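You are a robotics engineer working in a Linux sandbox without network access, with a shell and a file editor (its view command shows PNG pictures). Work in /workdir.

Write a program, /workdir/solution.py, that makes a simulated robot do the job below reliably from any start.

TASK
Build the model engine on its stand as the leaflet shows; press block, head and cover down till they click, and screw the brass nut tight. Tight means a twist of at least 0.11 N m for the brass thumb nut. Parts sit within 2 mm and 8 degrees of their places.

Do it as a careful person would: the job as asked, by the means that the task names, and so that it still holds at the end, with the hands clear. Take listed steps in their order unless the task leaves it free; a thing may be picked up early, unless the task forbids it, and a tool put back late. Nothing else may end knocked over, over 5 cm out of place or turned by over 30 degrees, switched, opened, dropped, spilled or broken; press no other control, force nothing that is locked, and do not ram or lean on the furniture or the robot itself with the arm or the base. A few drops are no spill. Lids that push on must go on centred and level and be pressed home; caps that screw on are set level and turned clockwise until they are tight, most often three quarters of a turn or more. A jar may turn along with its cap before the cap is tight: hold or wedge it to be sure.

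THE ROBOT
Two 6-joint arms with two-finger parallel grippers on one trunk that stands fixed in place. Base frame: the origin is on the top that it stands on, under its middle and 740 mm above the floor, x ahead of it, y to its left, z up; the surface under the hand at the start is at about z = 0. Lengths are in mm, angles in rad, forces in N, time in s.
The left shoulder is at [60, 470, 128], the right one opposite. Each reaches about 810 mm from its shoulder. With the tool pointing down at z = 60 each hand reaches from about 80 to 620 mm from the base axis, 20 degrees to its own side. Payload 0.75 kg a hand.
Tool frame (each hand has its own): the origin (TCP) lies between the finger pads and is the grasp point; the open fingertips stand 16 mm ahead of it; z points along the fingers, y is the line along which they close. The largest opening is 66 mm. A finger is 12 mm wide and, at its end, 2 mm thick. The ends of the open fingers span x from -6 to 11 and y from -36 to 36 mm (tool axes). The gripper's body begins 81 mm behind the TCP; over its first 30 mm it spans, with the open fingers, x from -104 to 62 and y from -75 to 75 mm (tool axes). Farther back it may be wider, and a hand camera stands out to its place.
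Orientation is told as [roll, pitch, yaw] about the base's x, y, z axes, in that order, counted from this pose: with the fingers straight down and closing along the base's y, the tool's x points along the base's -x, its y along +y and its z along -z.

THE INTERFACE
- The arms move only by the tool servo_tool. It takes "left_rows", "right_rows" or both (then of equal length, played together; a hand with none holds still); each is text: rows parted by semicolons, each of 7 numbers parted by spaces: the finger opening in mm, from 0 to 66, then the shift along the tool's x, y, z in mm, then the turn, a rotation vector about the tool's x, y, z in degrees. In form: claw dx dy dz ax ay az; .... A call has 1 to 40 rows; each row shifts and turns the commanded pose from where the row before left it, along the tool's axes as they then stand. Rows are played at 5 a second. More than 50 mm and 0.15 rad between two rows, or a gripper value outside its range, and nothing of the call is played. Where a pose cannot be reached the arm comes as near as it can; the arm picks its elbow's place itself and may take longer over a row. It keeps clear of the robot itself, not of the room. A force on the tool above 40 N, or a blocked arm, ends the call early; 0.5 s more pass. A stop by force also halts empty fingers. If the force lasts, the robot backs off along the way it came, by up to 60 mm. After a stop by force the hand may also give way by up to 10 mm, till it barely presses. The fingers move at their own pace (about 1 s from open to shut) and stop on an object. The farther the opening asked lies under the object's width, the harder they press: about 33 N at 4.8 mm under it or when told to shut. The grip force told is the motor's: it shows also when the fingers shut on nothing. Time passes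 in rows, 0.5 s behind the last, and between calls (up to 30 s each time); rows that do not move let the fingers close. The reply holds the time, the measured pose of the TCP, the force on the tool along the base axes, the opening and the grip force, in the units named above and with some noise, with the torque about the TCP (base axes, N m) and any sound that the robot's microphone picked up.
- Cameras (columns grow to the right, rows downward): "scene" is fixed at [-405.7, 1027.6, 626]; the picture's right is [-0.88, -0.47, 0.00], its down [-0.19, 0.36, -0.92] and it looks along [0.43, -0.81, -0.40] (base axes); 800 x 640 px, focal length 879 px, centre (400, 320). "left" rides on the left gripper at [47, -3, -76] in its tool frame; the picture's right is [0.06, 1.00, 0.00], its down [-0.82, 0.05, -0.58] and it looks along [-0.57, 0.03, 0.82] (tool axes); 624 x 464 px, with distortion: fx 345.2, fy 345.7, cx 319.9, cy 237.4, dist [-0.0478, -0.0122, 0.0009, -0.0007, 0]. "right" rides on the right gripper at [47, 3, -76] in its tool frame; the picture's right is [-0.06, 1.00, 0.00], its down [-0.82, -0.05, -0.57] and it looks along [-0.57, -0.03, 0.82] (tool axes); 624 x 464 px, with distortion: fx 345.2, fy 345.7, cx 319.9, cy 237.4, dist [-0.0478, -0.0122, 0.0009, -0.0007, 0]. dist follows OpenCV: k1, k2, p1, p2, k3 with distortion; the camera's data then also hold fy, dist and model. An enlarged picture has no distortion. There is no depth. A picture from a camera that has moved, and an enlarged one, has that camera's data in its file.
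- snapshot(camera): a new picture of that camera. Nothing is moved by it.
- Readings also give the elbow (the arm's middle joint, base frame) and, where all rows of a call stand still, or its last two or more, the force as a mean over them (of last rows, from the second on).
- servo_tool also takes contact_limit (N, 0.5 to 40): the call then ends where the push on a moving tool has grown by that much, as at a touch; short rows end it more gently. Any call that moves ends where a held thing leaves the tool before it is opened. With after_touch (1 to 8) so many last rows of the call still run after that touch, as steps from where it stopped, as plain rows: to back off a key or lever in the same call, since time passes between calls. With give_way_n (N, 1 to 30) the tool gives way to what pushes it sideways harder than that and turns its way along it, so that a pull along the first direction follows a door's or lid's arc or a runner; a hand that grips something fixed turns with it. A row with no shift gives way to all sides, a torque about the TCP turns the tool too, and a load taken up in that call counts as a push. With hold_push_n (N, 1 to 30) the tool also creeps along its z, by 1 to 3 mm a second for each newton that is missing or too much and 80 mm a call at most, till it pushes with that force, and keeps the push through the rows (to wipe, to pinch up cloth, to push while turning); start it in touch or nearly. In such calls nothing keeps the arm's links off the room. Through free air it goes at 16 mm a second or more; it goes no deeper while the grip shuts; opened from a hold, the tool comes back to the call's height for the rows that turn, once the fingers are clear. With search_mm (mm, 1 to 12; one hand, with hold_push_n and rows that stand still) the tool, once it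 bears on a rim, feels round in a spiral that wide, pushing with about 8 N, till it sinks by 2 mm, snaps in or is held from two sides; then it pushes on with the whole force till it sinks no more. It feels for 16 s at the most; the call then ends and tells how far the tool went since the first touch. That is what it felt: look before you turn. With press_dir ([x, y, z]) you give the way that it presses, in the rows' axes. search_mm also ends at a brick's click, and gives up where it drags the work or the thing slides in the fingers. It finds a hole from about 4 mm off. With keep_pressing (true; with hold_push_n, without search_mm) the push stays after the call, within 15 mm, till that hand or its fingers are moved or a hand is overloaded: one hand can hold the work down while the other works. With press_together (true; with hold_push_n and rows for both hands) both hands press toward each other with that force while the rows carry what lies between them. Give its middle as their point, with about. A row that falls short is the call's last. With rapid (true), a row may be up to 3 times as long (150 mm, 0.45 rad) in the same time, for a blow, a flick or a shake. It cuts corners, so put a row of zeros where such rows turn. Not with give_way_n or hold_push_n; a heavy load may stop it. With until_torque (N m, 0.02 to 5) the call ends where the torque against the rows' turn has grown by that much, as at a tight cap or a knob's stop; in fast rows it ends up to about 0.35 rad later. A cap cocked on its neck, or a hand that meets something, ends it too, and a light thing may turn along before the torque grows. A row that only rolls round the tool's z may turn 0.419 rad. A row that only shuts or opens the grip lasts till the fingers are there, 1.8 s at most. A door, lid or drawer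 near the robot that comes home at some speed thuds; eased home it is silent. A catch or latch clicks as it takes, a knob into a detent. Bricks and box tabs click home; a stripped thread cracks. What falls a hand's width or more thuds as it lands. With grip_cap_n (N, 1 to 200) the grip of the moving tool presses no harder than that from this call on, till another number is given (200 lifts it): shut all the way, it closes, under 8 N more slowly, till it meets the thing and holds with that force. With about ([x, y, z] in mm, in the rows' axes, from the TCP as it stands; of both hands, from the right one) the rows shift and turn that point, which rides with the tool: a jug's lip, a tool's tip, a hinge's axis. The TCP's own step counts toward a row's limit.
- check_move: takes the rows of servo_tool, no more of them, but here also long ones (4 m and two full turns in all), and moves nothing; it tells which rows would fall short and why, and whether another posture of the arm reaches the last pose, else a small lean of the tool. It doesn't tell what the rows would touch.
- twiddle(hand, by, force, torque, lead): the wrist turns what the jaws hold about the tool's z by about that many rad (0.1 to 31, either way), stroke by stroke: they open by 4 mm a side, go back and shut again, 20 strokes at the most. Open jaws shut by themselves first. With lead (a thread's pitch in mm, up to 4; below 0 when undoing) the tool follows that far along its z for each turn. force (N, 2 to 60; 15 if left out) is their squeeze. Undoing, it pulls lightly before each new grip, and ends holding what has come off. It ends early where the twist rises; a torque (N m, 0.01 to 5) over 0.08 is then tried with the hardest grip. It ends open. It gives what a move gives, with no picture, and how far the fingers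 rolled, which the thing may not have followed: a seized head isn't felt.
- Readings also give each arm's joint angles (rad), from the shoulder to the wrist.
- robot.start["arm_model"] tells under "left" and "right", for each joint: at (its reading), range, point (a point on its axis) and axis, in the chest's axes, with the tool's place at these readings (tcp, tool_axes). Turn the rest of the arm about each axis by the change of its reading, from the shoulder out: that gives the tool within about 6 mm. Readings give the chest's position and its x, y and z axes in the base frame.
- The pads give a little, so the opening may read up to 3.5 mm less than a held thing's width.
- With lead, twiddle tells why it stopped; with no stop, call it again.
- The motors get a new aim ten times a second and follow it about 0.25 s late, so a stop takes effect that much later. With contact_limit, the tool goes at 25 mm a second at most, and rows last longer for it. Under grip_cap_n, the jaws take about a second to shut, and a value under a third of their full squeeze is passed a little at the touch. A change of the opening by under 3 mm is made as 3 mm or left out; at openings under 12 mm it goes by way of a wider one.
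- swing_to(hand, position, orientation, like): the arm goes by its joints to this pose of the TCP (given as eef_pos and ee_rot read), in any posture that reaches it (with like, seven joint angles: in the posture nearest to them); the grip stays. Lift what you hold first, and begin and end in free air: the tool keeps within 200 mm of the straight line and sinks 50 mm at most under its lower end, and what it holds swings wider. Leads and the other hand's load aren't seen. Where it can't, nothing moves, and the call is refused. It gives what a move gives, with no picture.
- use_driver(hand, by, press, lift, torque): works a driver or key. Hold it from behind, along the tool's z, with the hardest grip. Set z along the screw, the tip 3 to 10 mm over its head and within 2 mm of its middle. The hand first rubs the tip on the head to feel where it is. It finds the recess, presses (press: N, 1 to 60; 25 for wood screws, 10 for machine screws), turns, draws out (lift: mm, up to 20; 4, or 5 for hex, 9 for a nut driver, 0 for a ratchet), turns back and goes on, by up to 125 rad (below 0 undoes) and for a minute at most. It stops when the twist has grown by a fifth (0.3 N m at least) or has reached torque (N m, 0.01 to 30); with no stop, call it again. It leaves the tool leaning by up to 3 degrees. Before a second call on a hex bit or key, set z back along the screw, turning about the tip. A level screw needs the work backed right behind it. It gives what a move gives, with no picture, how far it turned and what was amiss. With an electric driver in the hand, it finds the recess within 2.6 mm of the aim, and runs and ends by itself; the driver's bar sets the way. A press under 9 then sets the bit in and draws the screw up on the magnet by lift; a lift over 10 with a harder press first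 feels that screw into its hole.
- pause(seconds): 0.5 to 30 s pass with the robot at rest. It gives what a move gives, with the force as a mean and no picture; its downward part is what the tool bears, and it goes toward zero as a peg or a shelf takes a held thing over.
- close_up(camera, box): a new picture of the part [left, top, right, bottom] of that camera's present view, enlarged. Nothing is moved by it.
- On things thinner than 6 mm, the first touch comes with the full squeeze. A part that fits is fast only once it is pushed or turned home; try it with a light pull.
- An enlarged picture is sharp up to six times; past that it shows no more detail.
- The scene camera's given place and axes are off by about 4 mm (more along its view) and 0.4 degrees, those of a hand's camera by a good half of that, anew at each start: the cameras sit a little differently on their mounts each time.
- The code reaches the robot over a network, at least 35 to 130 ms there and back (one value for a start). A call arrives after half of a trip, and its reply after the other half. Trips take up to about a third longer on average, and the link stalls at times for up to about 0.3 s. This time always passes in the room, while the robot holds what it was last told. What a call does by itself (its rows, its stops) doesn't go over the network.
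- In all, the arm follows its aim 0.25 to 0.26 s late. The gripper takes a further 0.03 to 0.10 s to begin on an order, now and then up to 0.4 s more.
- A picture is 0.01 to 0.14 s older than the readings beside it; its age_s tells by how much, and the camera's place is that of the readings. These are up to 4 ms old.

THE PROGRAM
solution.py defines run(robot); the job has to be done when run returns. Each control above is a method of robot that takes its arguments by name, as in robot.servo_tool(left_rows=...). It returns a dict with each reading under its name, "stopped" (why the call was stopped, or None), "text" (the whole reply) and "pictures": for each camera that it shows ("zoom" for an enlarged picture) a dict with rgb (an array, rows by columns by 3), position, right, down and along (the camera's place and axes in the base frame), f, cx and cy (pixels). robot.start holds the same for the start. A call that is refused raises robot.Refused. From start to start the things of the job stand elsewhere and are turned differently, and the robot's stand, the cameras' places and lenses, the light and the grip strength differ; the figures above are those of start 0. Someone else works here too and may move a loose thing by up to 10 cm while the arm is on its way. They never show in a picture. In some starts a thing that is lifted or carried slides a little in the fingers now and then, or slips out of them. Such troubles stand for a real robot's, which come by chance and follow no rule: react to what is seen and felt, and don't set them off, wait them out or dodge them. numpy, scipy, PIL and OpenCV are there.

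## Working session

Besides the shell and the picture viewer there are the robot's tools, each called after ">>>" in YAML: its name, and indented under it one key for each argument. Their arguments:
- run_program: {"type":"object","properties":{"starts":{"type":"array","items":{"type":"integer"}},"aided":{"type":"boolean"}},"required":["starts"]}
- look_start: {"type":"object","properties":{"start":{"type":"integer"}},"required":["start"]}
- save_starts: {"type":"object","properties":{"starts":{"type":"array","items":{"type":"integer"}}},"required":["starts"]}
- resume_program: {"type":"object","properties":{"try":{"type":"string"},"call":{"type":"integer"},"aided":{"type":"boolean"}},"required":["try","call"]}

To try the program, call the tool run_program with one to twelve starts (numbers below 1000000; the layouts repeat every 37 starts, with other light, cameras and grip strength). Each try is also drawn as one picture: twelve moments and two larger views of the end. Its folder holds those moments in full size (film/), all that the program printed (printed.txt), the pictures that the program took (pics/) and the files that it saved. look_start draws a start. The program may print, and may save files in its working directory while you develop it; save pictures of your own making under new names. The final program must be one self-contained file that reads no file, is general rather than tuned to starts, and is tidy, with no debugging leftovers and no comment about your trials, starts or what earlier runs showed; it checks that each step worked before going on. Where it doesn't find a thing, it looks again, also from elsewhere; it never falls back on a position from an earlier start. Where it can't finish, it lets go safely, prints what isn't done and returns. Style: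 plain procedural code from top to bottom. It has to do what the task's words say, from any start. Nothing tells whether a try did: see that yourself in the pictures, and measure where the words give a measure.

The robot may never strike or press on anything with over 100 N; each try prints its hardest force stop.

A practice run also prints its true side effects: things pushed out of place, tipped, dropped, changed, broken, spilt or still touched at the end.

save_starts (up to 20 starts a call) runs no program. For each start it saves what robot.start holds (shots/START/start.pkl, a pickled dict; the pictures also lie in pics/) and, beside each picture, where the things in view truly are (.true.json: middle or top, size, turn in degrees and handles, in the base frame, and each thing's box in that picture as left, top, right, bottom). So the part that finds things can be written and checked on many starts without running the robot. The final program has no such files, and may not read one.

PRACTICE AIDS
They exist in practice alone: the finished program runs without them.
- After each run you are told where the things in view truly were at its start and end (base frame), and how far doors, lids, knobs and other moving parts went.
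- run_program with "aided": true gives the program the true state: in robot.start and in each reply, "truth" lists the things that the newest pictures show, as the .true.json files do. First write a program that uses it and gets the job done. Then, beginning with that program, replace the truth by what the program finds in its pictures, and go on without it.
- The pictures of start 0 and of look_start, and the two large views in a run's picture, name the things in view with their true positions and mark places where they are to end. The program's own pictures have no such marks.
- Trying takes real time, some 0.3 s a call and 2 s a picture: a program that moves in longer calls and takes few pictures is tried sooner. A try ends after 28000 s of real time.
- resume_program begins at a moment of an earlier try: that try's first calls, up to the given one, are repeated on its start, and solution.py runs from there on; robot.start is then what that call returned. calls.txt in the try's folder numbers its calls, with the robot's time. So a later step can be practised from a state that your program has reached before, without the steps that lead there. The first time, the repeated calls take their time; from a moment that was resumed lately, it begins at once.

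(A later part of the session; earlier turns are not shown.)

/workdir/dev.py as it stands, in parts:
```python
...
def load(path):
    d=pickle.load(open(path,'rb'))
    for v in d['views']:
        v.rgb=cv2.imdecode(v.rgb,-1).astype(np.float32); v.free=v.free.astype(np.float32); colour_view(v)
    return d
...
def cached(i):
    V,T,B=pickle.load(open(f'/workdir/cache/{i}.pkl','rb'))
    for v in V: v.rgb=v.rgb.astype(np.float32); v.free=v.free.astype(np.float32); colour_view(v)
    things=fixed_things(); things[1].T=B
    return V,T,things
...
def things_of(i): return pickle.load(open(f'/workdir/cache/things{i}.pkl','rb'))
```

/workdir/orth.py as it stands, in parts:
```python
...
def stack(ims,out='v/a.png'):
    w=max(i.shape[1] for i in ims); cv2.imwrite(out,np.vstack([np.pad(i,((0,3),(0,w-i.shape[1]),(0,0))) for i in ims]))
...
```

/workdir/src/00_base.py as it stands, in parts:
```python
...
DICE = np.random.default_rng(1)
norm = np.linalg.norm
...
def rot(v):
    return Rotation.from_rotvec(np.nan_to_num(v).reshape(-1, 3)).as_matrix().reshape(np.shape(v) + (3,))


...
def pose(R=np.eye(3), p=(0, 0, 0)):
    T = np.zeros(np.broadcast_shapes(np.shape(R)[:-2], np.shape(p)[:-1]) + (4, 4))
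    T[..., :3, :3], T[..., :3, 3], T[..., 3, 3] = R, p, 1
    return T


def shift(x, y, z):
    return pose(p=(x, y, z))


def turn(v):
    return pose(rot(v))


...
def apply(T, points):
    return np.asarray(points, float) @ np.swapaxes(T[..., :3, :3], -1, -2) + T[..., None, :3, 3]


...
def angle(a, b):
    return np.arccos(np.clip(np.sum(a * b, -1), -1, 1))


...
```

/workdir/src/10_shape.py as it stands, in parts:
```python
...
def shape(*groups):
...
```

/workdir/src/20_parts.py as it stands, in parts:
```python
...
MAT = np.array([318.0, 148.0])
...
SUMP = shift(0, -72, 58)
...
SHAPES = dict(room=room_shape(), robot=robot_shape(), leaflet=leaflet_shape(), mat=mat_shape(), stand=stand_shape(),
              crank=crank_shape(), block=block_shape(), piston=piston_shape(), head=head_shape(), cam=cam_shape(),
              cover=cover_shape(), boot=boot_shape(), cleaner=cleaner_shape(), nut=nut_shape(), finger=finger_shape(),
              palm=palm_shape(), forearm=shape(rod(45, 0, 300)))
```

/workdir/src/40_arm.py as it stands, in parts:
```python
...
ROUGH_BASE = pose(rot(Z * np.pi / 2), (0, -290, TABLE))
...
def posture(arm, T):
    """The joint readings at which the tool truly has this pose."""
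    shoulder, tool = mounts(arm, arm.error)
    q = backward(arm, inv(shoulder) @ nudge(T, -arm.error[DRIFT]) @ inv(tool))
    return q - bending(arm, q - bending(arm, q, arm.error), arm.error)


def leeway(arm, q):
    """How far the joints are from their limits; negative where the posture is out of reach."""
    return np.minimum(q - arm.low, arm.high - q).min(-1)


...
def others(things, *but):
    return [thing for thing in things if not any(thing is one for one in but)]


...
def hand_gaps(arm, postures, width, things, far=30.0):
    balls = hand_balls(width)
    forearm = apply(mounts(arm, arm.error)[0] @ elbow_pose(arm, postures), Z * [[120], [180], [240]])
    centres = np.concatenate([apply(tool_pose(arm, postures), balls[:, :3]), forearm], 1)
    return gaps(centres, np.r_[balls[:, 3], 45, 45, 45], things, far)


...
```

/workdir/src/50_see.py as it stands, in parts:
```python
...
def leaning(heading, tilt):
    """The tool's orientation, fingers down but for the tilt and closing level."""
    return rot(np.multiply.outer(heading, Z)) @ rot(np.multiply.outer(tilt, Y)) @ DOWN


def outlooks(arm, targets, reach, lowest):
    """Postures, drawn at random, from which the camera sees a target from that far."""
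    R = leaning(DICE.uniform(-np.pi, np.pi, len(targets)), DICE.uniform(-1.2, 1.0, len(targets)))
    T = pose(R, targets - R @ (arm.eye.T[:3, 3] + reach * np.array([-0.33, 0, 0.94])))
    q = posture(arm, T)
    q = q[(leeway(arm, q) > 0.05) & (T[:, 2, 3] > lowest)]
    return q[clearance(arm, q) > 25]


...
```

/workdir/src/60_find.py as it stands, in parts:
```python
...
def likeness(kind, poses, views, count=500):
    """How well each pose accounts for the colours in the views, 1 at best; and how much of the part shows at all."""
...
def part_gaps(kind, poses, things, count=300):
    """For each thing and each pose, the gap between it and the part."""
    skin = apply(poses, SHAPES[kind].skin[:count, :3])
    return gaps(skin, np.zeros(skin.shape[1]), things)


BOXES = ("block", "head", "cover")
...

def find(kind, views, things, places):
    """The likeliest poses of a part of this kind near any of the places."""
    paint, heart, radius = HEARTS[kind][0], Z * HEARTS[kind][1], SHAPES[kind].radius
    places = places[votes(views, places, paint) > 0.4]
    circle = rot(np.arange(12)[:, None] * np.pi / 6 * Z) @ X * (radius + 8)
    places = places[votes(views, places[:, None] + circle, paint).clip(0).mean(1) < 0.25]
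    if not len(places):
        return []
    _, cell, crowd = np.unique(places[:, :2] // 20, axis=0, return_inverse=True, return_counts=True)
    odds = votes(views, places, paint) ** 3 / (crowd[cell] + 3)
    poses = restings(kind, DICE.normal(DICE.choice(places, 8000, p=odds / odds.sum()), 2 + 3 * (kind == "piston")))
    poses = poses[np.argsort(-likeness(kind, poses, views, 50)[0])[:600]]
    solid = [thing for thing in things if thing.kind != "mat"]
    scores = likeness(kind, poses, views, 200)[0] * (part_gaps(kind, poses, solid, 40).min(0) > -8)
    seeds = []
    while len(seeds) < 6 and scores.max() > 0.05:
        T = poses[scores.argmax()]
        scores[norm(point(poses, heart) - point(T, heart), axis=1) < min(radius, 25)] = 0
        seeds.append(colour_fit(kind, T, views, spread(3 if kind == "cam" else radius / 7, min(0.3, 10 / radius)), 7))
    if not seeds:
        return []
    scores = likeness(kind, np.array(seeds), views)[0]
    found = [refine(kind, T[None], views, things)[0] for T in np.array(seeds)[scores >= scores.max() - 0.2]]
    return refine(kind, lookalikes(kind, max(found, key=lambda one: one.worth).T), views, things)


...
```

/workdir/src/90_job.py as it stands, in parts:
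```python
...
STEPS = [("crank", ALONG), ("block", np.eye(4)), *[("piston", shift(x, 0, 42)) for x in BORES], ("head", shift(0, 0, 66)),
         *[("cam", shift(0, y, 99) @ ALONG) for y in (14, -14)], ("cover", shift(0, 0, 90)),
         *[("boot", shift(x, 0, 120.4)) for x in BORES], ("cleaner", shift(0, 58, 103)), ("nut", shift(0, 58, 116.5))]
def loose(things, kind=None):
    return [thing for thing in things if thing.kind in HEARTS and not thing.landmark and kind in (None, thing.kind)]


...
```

```bash
cd /workdir && cat > sub.py <<'E'
def sub(f,a,b,n=1):
    f=f if '/' in f else '/workdir/src/'+f
    s=open(f).read(); assert s.count(a)>=1,(f,a); open(f,'w').write(s.replace(a,b) if n==0 else s.replace(a,b,n))
E
python - <<'E'
from sub import sub
sub('50_see.py','def outlooks(arm, targets, reach, lowest):','def outlooks(arm, targets, reach, lowest, tilts=(-0.5, 1.0)):')
sub('50_see.py','DICE.uniform(-1.2, 1.0, len(targets))','DICE.uniform(*tilts, len(targets))')
sub('60_find.py','''def find(kind, views, things, places):
    """The likeliest poses of a part of this kind near any of the places."""
''','''def sightings(kind, views, things, places):
    """Poses near any of the places at which the colours suggest a part of this kind."""
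''')
sub('60_find.py','''    if not seeds:
        return []
    scores = likeness(kind, np.array(seeds), views)[0]
''','''    return seeds


def find(kind, views, things, seeds):
    """The likeliest pose of the part that any of the seeds leads to."""
    if not seeds:
        return Record(worth=0.0, match=0.0, share=0.0)
    scores = likeness(kind, np.array(seeds), views)[0]
''')
sub('60_find.py','''key=lambda one: one.worth).T), views, things)
''','''key=lambda one: one.worth).T), views, things)[0]
''')
sub('./dev.py',"    for v in V: v.rgb=v.rgb.astype(np.float32); v.free","    for v in V: v.screens=[]; v.rgb=v.rgb.astype(np.float32); v.free")
E
cat > src/70_plan.py <<'E'
# ---------------------------------------------------------------------------------------------------------------------
# Choosing a grip that suits both where a part lies and where it is to go
# ---------------------------------------------------------------------------------------------------------------------

PAD, TIP = np.array([2.5, 0, 10]), np.array([2.5, 0, 15.3])
FLAT, ALONG = np.eye(4), turn(Y * np.pi / 2)


def grips(spot, width, leans, cost=0.0, headings=(0,)):
    """Tool poses with the pads at a spot of the part, leaning from its axis by any angle between the two (degrees)."""
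    angles = np.radians(np.linspace(*leans, 1 + round((leans[1] - leans[0]) / 11)))
    turns = [leaning(heading, lean) for heading in headings for lean in np.unique([angles, -angles])]
    return [Record(tool=pose(R, spot - R @ PAD), width=width, cost=cost) for R in turns]


def box_grips(places, height):
    return [grip for x in places for grip in grips((x, 0, height), 54, (0, 44), abs(x) / 20, (0, np.pi))]


def shaft_grips(width, balance, places):
    return [grip for z in places for grip in grips((0, 0, z), width, (57, 123), abs(z - balance) / 10)]


GRIPS = dict(
    crank=shaft_grips(27, -12, (-34.5, -21.5, -6.5, 6.5, 21.5)),
    block=box_grips((-35, 0, 35), 52),
    piston=grips((0, 0, 17), 23, (0, 77)) + grips((0, 0, 11), 23, (90, 170)) + grips((0, 0, -17), 10, (90, 180), 2),
    head=box_grips((-33, 33), 14),
    cam=shaft_grips(10, 14, (-14, 14, 42)),
    cover=box_grips((-35, 0, 35), 17),
    boot=grips((0, 0, 6), 14, (0, 77)) + grips((0, 0, 3), 14, (90, 170)) + grips((0, 0, -9.5), 8, (90, 180), 3),
    cleaner=grips((0, 0, 1.5), 50, (0, 110)),
    nut=grips((0, 0, 2.5), 26, (0, 99)) + grips((0, 0, -0.5), 26, (110, 176)))

# entry: how high over its seat a part first meets the engine. drop: how high over it the part is let go.
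# feet: its points that have to find their places. rests: how it may be set down on the mat.
PINS = [(-61, -19, 0), (61, -19, 0)]
FITS = dict(
    crank=Record(entry=14, drop=0, feet=[(0, 0, -61), (0, 0, 61)], rests=[ALONG]),
    block=Record(entry=10, drop=0, feet=PINS, rests=[FLAT]),
    piston=Record(entry=23, drop=17, feet=[(0, 0, 1)], rests=[ALONG]),
    head=Record(entry=10, drop=0, feet=PINS, rests=[FLAT]),
    cam=Record(entry=12, drop=0, feet=[(0, 0, -55), (0, 0, 55)], rests=[ALONG]),
    cover=Record(entry=16, drop=0, feet=PINS, rests=[FLAT]),
    boot=Record(entry=11, drop=0, feet=[(0, 0, -12)], rests=[ALONG]),
    cleaner=Record(entry=28, drop=1, feet=[(0, 0, -7)], rests=[FLAT]),
    nut=Record(entry=14, drop=5, feet=[(0, 0, -6)], rests=[FLAT, ALONG]))


def level(kind, T):
    """The pose of a round part, spun so that its y axis is level. The cleaner is the same either way up."""
    if kind in BOXES:
        return T
    axis = -T[:3, 2] if kind == "cleaner" and T[2, 2] < 0 else T[:3, 2]
    return pose(rot(Z * np.arctan2(axis[1], axis[0])) @ rot(Y * angle(axis, Z)), T[:3, 3])


def spins(kind, T):
    """The poses that come to the same thing for this part."""
    return level(kind, T) @ turn(np.arange(1 if kind in BOXES else 32)[:, None] * np.pi / 16 * Z)


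def strain(arm, tools, width, things):
    """How hard it is to work at each tool pose and to get away from it: for the joints, and for want of room."""
    poses = tools.reshape(-1, 4, 4)
    costs = np.full(len(poses), np.inf)
    index = np.flatnonzero(poses[:, 2, 2] < -0.25)
    if len(index):
        T = poses[index]
        q = posture(arm, np.stack([T, T @ shift(0, 0, -15), T @ shift(0, 0, -40), shift(0, 0, 50) @ T]))
        slack = np.where(np.ptp(q, axis=0).max(-1) < 0.7, leeway(arm, q).min(0), -1)
        able = slack > 0
        if able.any():
            room = np.array([hand_gaps(arm, stage[able], min(width, 66), things) for stage in q]).min((0, 1))
            costs[index[able]] = (0.1 / (slack[able] + 0.03) + 2 * (1 + T[able, 2, 2])
                                  + 2 * np.exp(-room / 6) + 8 * np.exp(np.minimum(-room, 50)))
    return costs.reshape(tools.shape[:-2])


def efforts(arms, kind, T, spare, things):
    """For each arm and grip: the least strain of holding the part at this pose, and the tool's pose for it."""
    widths = np.array([grip.width for grip in GRIPS[kind]])
    tools = spins(kind, T) @ np.array([[grip.tool] for grip in GRIPS[kind]])
    costs = np.zeros((len(arms), *tools.shape[:2]))
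    for (table, arm), width in itertools.product(zip(costs, arms), set(widths)):
        table[widths == width] = strain(arm, tools[widths == width], width + 2 * spare, things)
    return costs.min(2), tools[np.arange(len(tools)), costs.argmin(2)]


def clear_places(thing, things, count):
    """Poses, turned every which way, in which the part could be set down on a free patch of the mat nearby."""
    form, rests, places = SHAPES[thing.kind], FITS[thing.kind].rests, []
    standing = [one for one in others(things, thing) if one.kind != "room"]
    for k in range(count):
        T = turn(Z * 2.4 * k) @ rests[k % len(rests)]
        skin = apply(T, form.skin[:, :3])
        spots = DICE.uniform(-MAT + 15 - skin.min(0)[:2], MAT - 15 - skin.max(0)[:2], (400, 2))
        poses = pose(p=np.c_[spots, np.full(400, -skin[:, 2].min())]) @ T
        room = part_gaps(thing.kind, poses, standing, 120).min(0)
        best = np.argmax(room - norm(spots - thing.T[:2, 3], axis=1) / 25)
        if room[best] > 3:
            places.append(poses[best])
    return places


def plan(arms, thing, goal, rests=()):
    """The best way to take the part to the goal, or else to one of the rests, from where it can be taken on."""
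    kind, things, spares = thing.kind, others(arms[0].things, thing), (6, 3.5)
    takes, tools = zip(*[efforts(arms, kind, thing.T, spare, things) for spare in spares])
    takes = np.array(takes) + [grip.cost for grip in GRIPS[kind]] + 8 / np.reshape(spares, (2, 1, 1))
    puts = [np.inf + takes[0] if goal is None else efforts(arms, kind, shift(0, 0, FITS[kind].drop) @ goal, 2, things)[0]]
    for rest in rests:
        between = efforts(arms, kind, rest, 6, things)[0]
        puts.append(between + 4 + min((between + puts[0]).min(), 25))
    costs = np.array(puts)[:, None] + takes
    option, spare, side, k = np.unravel_index(costs.argmin(), costs.shape)
    width = GRIPS[kind][k].width
    return Record(cost=costs.min(), arm=arms[side], take=tools[spare][side, k], width=width,
                  opening=width + 2 * spares[spare], rest=[None, *rests][option])


E
cat > t2.py <<'E'
from dev import *
A,_=pickle.load(open('runs/016_start10/state32.pkl','rb'))
def arms_for(things):
    for a in A:
        a.things=things; a.error=a.error*0; a.error[:3]=things[1].T[:3,3]-ROUGH_BASE[:3,3]
    A[0].other,A[1].other=A[1],A[0]
    return A
if __name__=='__main__':
  for i in map(int,sys.argv[1:]):
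    things=things_of(i); arms=arms_for(things); out=[]; t0=time.process_time()
    for kind,seat in STEPS:
        c=[(plan(arms,t,SUMP@seat),t) for t in loose(things,kind)]
        if not c: out.append(kind+':none'); continue
        w,t=min(c,key=lambda x:x[0].cost); s='%s:%s%.0f'%(kind[:2],w.arm.hand[0],min(w.cost,999))
        if w.cost>14:
            w=plan(arms,t,SUMP@seat,clear_places(t,things,10)); s+='(%s %s%.0f z%.1f %s)'%('direct' if w.rest is None else 'via',w.arm.hand[0],min(w.cost,999),t.T[2,2],t.T[:3,3].round())
        out.append(s); t.T=SUMP@seat; t.landmark=True
    print(i,' '.join(out),'%.0fs'%(time.process_time()-t0),flush=True)
E
export OMP_NUM_THREADS=1 OPENBLAS_NUM_THREADS=1; python t2.py 0 2 3 4 9 14 17 28 30 > v/a.txt & python t2.py 34 1 5 6 7 8 10 11 12 > v/b.txt; wait; cat v/a.txt v/b.txt
```

```text
0 cr:l9 bl:l999(direct l999 z0.0 [-202.  122.   27.]) pi:l3 pi:l3 pi:l6 pi:l6 he:l4 ca:r4 ca:r11 co:r4 bo:r5 bo:r4 bo:r4 bo:l999(via r35 z-1.0 [ 261. -187.    4.]) cl:r3 nu:r4 37s
2 cr:l8 bl:l999(direct l999 z0.0 [-192.  158.   27.]) pi:l6 pi:l27(via l13 z-0.1 [-324.  -71.    4.]) pi:l207(via l13 z0.0 [-215.  -68.   11.]) pi:l999(via l17 z0.0 [-134.  -74.   11.]) he:l4 ca:r4 ca:r5 co:r2 bo:l4 bo:r4 bo:r5 bo:r7 cl:r3 nu:r4 47s
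3 cr:l8 bl:l999(direct l999 z0.0 [-195.   68.   27.]) pi:l3 pi:l3 pi:l6 pi:l999(via r11 z0.0 [75. 44. 11.]) he:l4 ca:r4 ca:r7 co:r2 bo:r6 bo:r5 bo:r4 bo:r5 cl:r3 nu:r5 32s
4 cr:l8 bl:l999(direct l999 z-0.0 [-204.   43.   27.]) pi:l4 pi:l27(via l13 z0.0 [-314. -150.   12.]) pi:l27(via l16 z0.0 [-155. -139.   11.]) pi:l999(via l14 z-0.9 [-404.  -33.   16.]) he:l4 ca:r4 ca:r4 co:r2 bo:r5 bo:r5 bo:r7 bo:r7 cl:r4 nu:r4 44s
9 cr:l8 bl:l999(direct l999 z-0.0 [-208.   80.   27.]) pi:l3 pi:l3 pi:l3 pi:l4 he:l4 ca:r4 ca:r4 co:r2 bo:r5 bo:r6 bo:r6 bo:l999(via l38 z0.0 [-153.  -62.    6.]) cl:r4 nu:r5 35s
14 cr:l8 bl:l999(direct l999 z0.0 [-116.   71.   27.]) pi:l3 pi:l5 pi:l5 pi:l5 he:l4 ca:r4 ca:r4 co:r2 bo:l5 bo:r5 bo:r5 bo:r43(direct r43 z0.3 [397. -39.  -7.]) cl:r5 nu:r6 31s
17 cr:l8 bl:l999(direct l999 z0.0 [-211.   99.   27.]) pi:r3 pi:l3 pi:l5 pi:l41(via l16 z0.0 [-139. -139.   11.]) he:l4 ca:r4 ca:r4 co:r2 bo:r5 bo:r5 bo:r16(direct r16 z0.7 [331. -79.  -1.]) bo:l999(via r36 z-1.0 [189. -74.  13.]) cl:r4 nu:r5 46s
28 cr:l9 bl:l999(direct l999 z0.0 [-256.   88.   27.]) pi:l3 pi:l3 pi:l3 pi:l169(via l13 z0.0 [-195. -142.   11.]) he:l4 ca:r4 ca:r4 co:r2 bo:l4 bo:r5 bo:r5 bo:r7 cl:r5 nu:r5 31s
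30 cr:l8 bl:l999(direct l999 z-0.0 [-163.   84.   27.]) pi:l3 pi:l4 pi:r194(via l11 z0.0 [-105. -265.    1.]) pi:l999(via l13 z-1.0 [-233.  -24.   23.]) he:l4 ca:r4 ca:r4 co:r2 bo:r5 bo:r4 bo:r5 bo:r6 cl:r4 nu:r9 41s
34 cr:l8 bl:l999(direct l999 z0.0 [-177.   67.   27.]) pi:l3 pi:l3 pi:l3 pi:l5 he:l5 ca:r4 ca:r4 co:r2 bo:r5 bo:r4 bo:r6 bo:r7 cl:r3 nu:r4 24s
1 cr:l9 bl:l2 pi:l3 pi:l5 pi:l5 pi:l11 he:l4 ca:r4 ca:r9 co:r2 bo:r5 bo:r7 bo:r8 bo:r9 cl:r3 nu:r5 29s
5 cr:l8 bl:l2 pi:l3 pi:l3 pi:l3 pi:l5 he:l4 ca:r4 ca:r4 co:r2 bo:l4 bo:r5 bo:r5 bo:r16(direct r16 z-0.0 [257. -86.   7.]) cl:r4 nu:r4 31s
6 cr:l8 bl:l2 pi:l3 pi:l3 pi:l5 pi:l70(via l12 z0.0 [-195. -155.   12.]) he:l4 ca:r4 ca:r4 co:r2 bo:r5 bo:r5 bo:r7 bo:l999(via r36 z-1.0 [ 369. -113.    3.]) cl:r4 nu:r4 35s
7 cr:l8 bl:l2 pi:l3 pi:l3 pi:l4 pi:l5 he:l5 ca:r4 ca:r7 co:r2 bo:l5 bo:r5 bo:r6 bo:r6 cl:r5 nu:r4 25s
8 cr:l8 bl:l2 pi:l3 pi:l5 pi:r6 pi:l999(via r12 z0.0 [58. 40. 12.]) he:l4 ca:r4 ca:r4 co:r2 bo:r5 bo:r5 bo:r4 bo:r4 cl:r5 nu:r8 29s
10 cr:l8 bl:l2 pi:l3 pi:l3 pi:l4 pi:l5 he:l4 ca:r4 ca:r4 co:r2 bo:r5 bo:r5 bo:r5 bo:r5 cl:r5 nu:r5 24s
11 cr:l10 bl:l2 pi:l3 pi:l3 pi:l3 piston:none he:l5 ca:r4 ca:r4 co:r2 bo:r5 bo:r5 bo:r5 bo:r7 cl:r3 nu:r8 19s
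12 cr:l8 bl:l2 pi:l3 pi:l5 pi:l5 pi:l228(via l15 z0.0 [-141. -139.   12.]) he:l4 ca:r4 ca:r4 co:r2 bo:l5 bo:r5 bo:r6 bo:r999(via r45 z-0.0 [349. -73.  -4.]) cl:r4 nu:r5 34s
```

```bash
cd /workdir && python - <<'E'
from sub import sub
sub('70_plan.py','''def grips(spot, width, leans, cost=0.0, headings=(0,)):
    """Tool poses with the pads at a spot of the part, leaning from its axis by any angle between the two (degrees)."""
    angles = np.radians(np.linspace(*leans, 1 + round((leans[1] - leans[0]) / 11)))
    turns = [leaning(heading, lean) for heading in headings for lean in np.unique([angles, -angles])]
    return [Record(tool=pose(R, spot - R @ PAD), width=width, cost=cost) for R in turns]
''','''def grips(spot, width, leans, cost=0.0, headings=(0,)):
    """Tool poses with the pads at a spot of the part, leaning from its axis by any angle between the two (degrees).

    What is thin may also be taken with the very tips.
    """
    angles = np.radians(np.linspace(*leans, 1 + round((leans[1] - leans[0]) / 11)))
    turns = [leaning(heading, lean) for heading in headings for lean in np.unique([angles, -angles])]
    return [Record(tool=pose(R, spot - R @ (PAD + Z * back)), width=width, cost=cost + back / 2)
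            for R in turns for back in ((0, 2.5) if width < 20 else (0,))]
''')
E
export OMP_NUM_THREADS=1 OPENBLAS_NUM_THREADS=1; python t2.py 0 9 14 > v/a.txt & python t2.py 17 5 12 > v/b.txt; wait; cat v/a.txt v/b.txt | sed 's/ cr.*co:r.//'
```

```text
0 bo:r4 bo:r4 bo:r4 bo:l999(via r18 z-1.0 [ 261. -187.    4.]) cl:r3 nu:r4 62s
9 bo:r4 bo:r5 bo:r5 bo:l999(via l20 z0.0 [-153.  -62.    6.]) cl:r4 nu:r5 56s
14 bo:l4 bo:r5 bo:r5 bo:r11 cl:r5 nu:r6 40s
17 bo:r5 bo:r5 bo:r10 bo:l999(via r18 z-1.0 [189. -74.  13.]) cl:r4 nu:r5 66s
5 bo:l4 bo:r4 bo:r5 bo:r8 cl:r4 nu:r4 40s
12 bo:l4 bo:r4 bo:r5 bo:r221(via r22 z-0.0 [349. -73.  -4.]) cl:r4 nu:r5 54s
```

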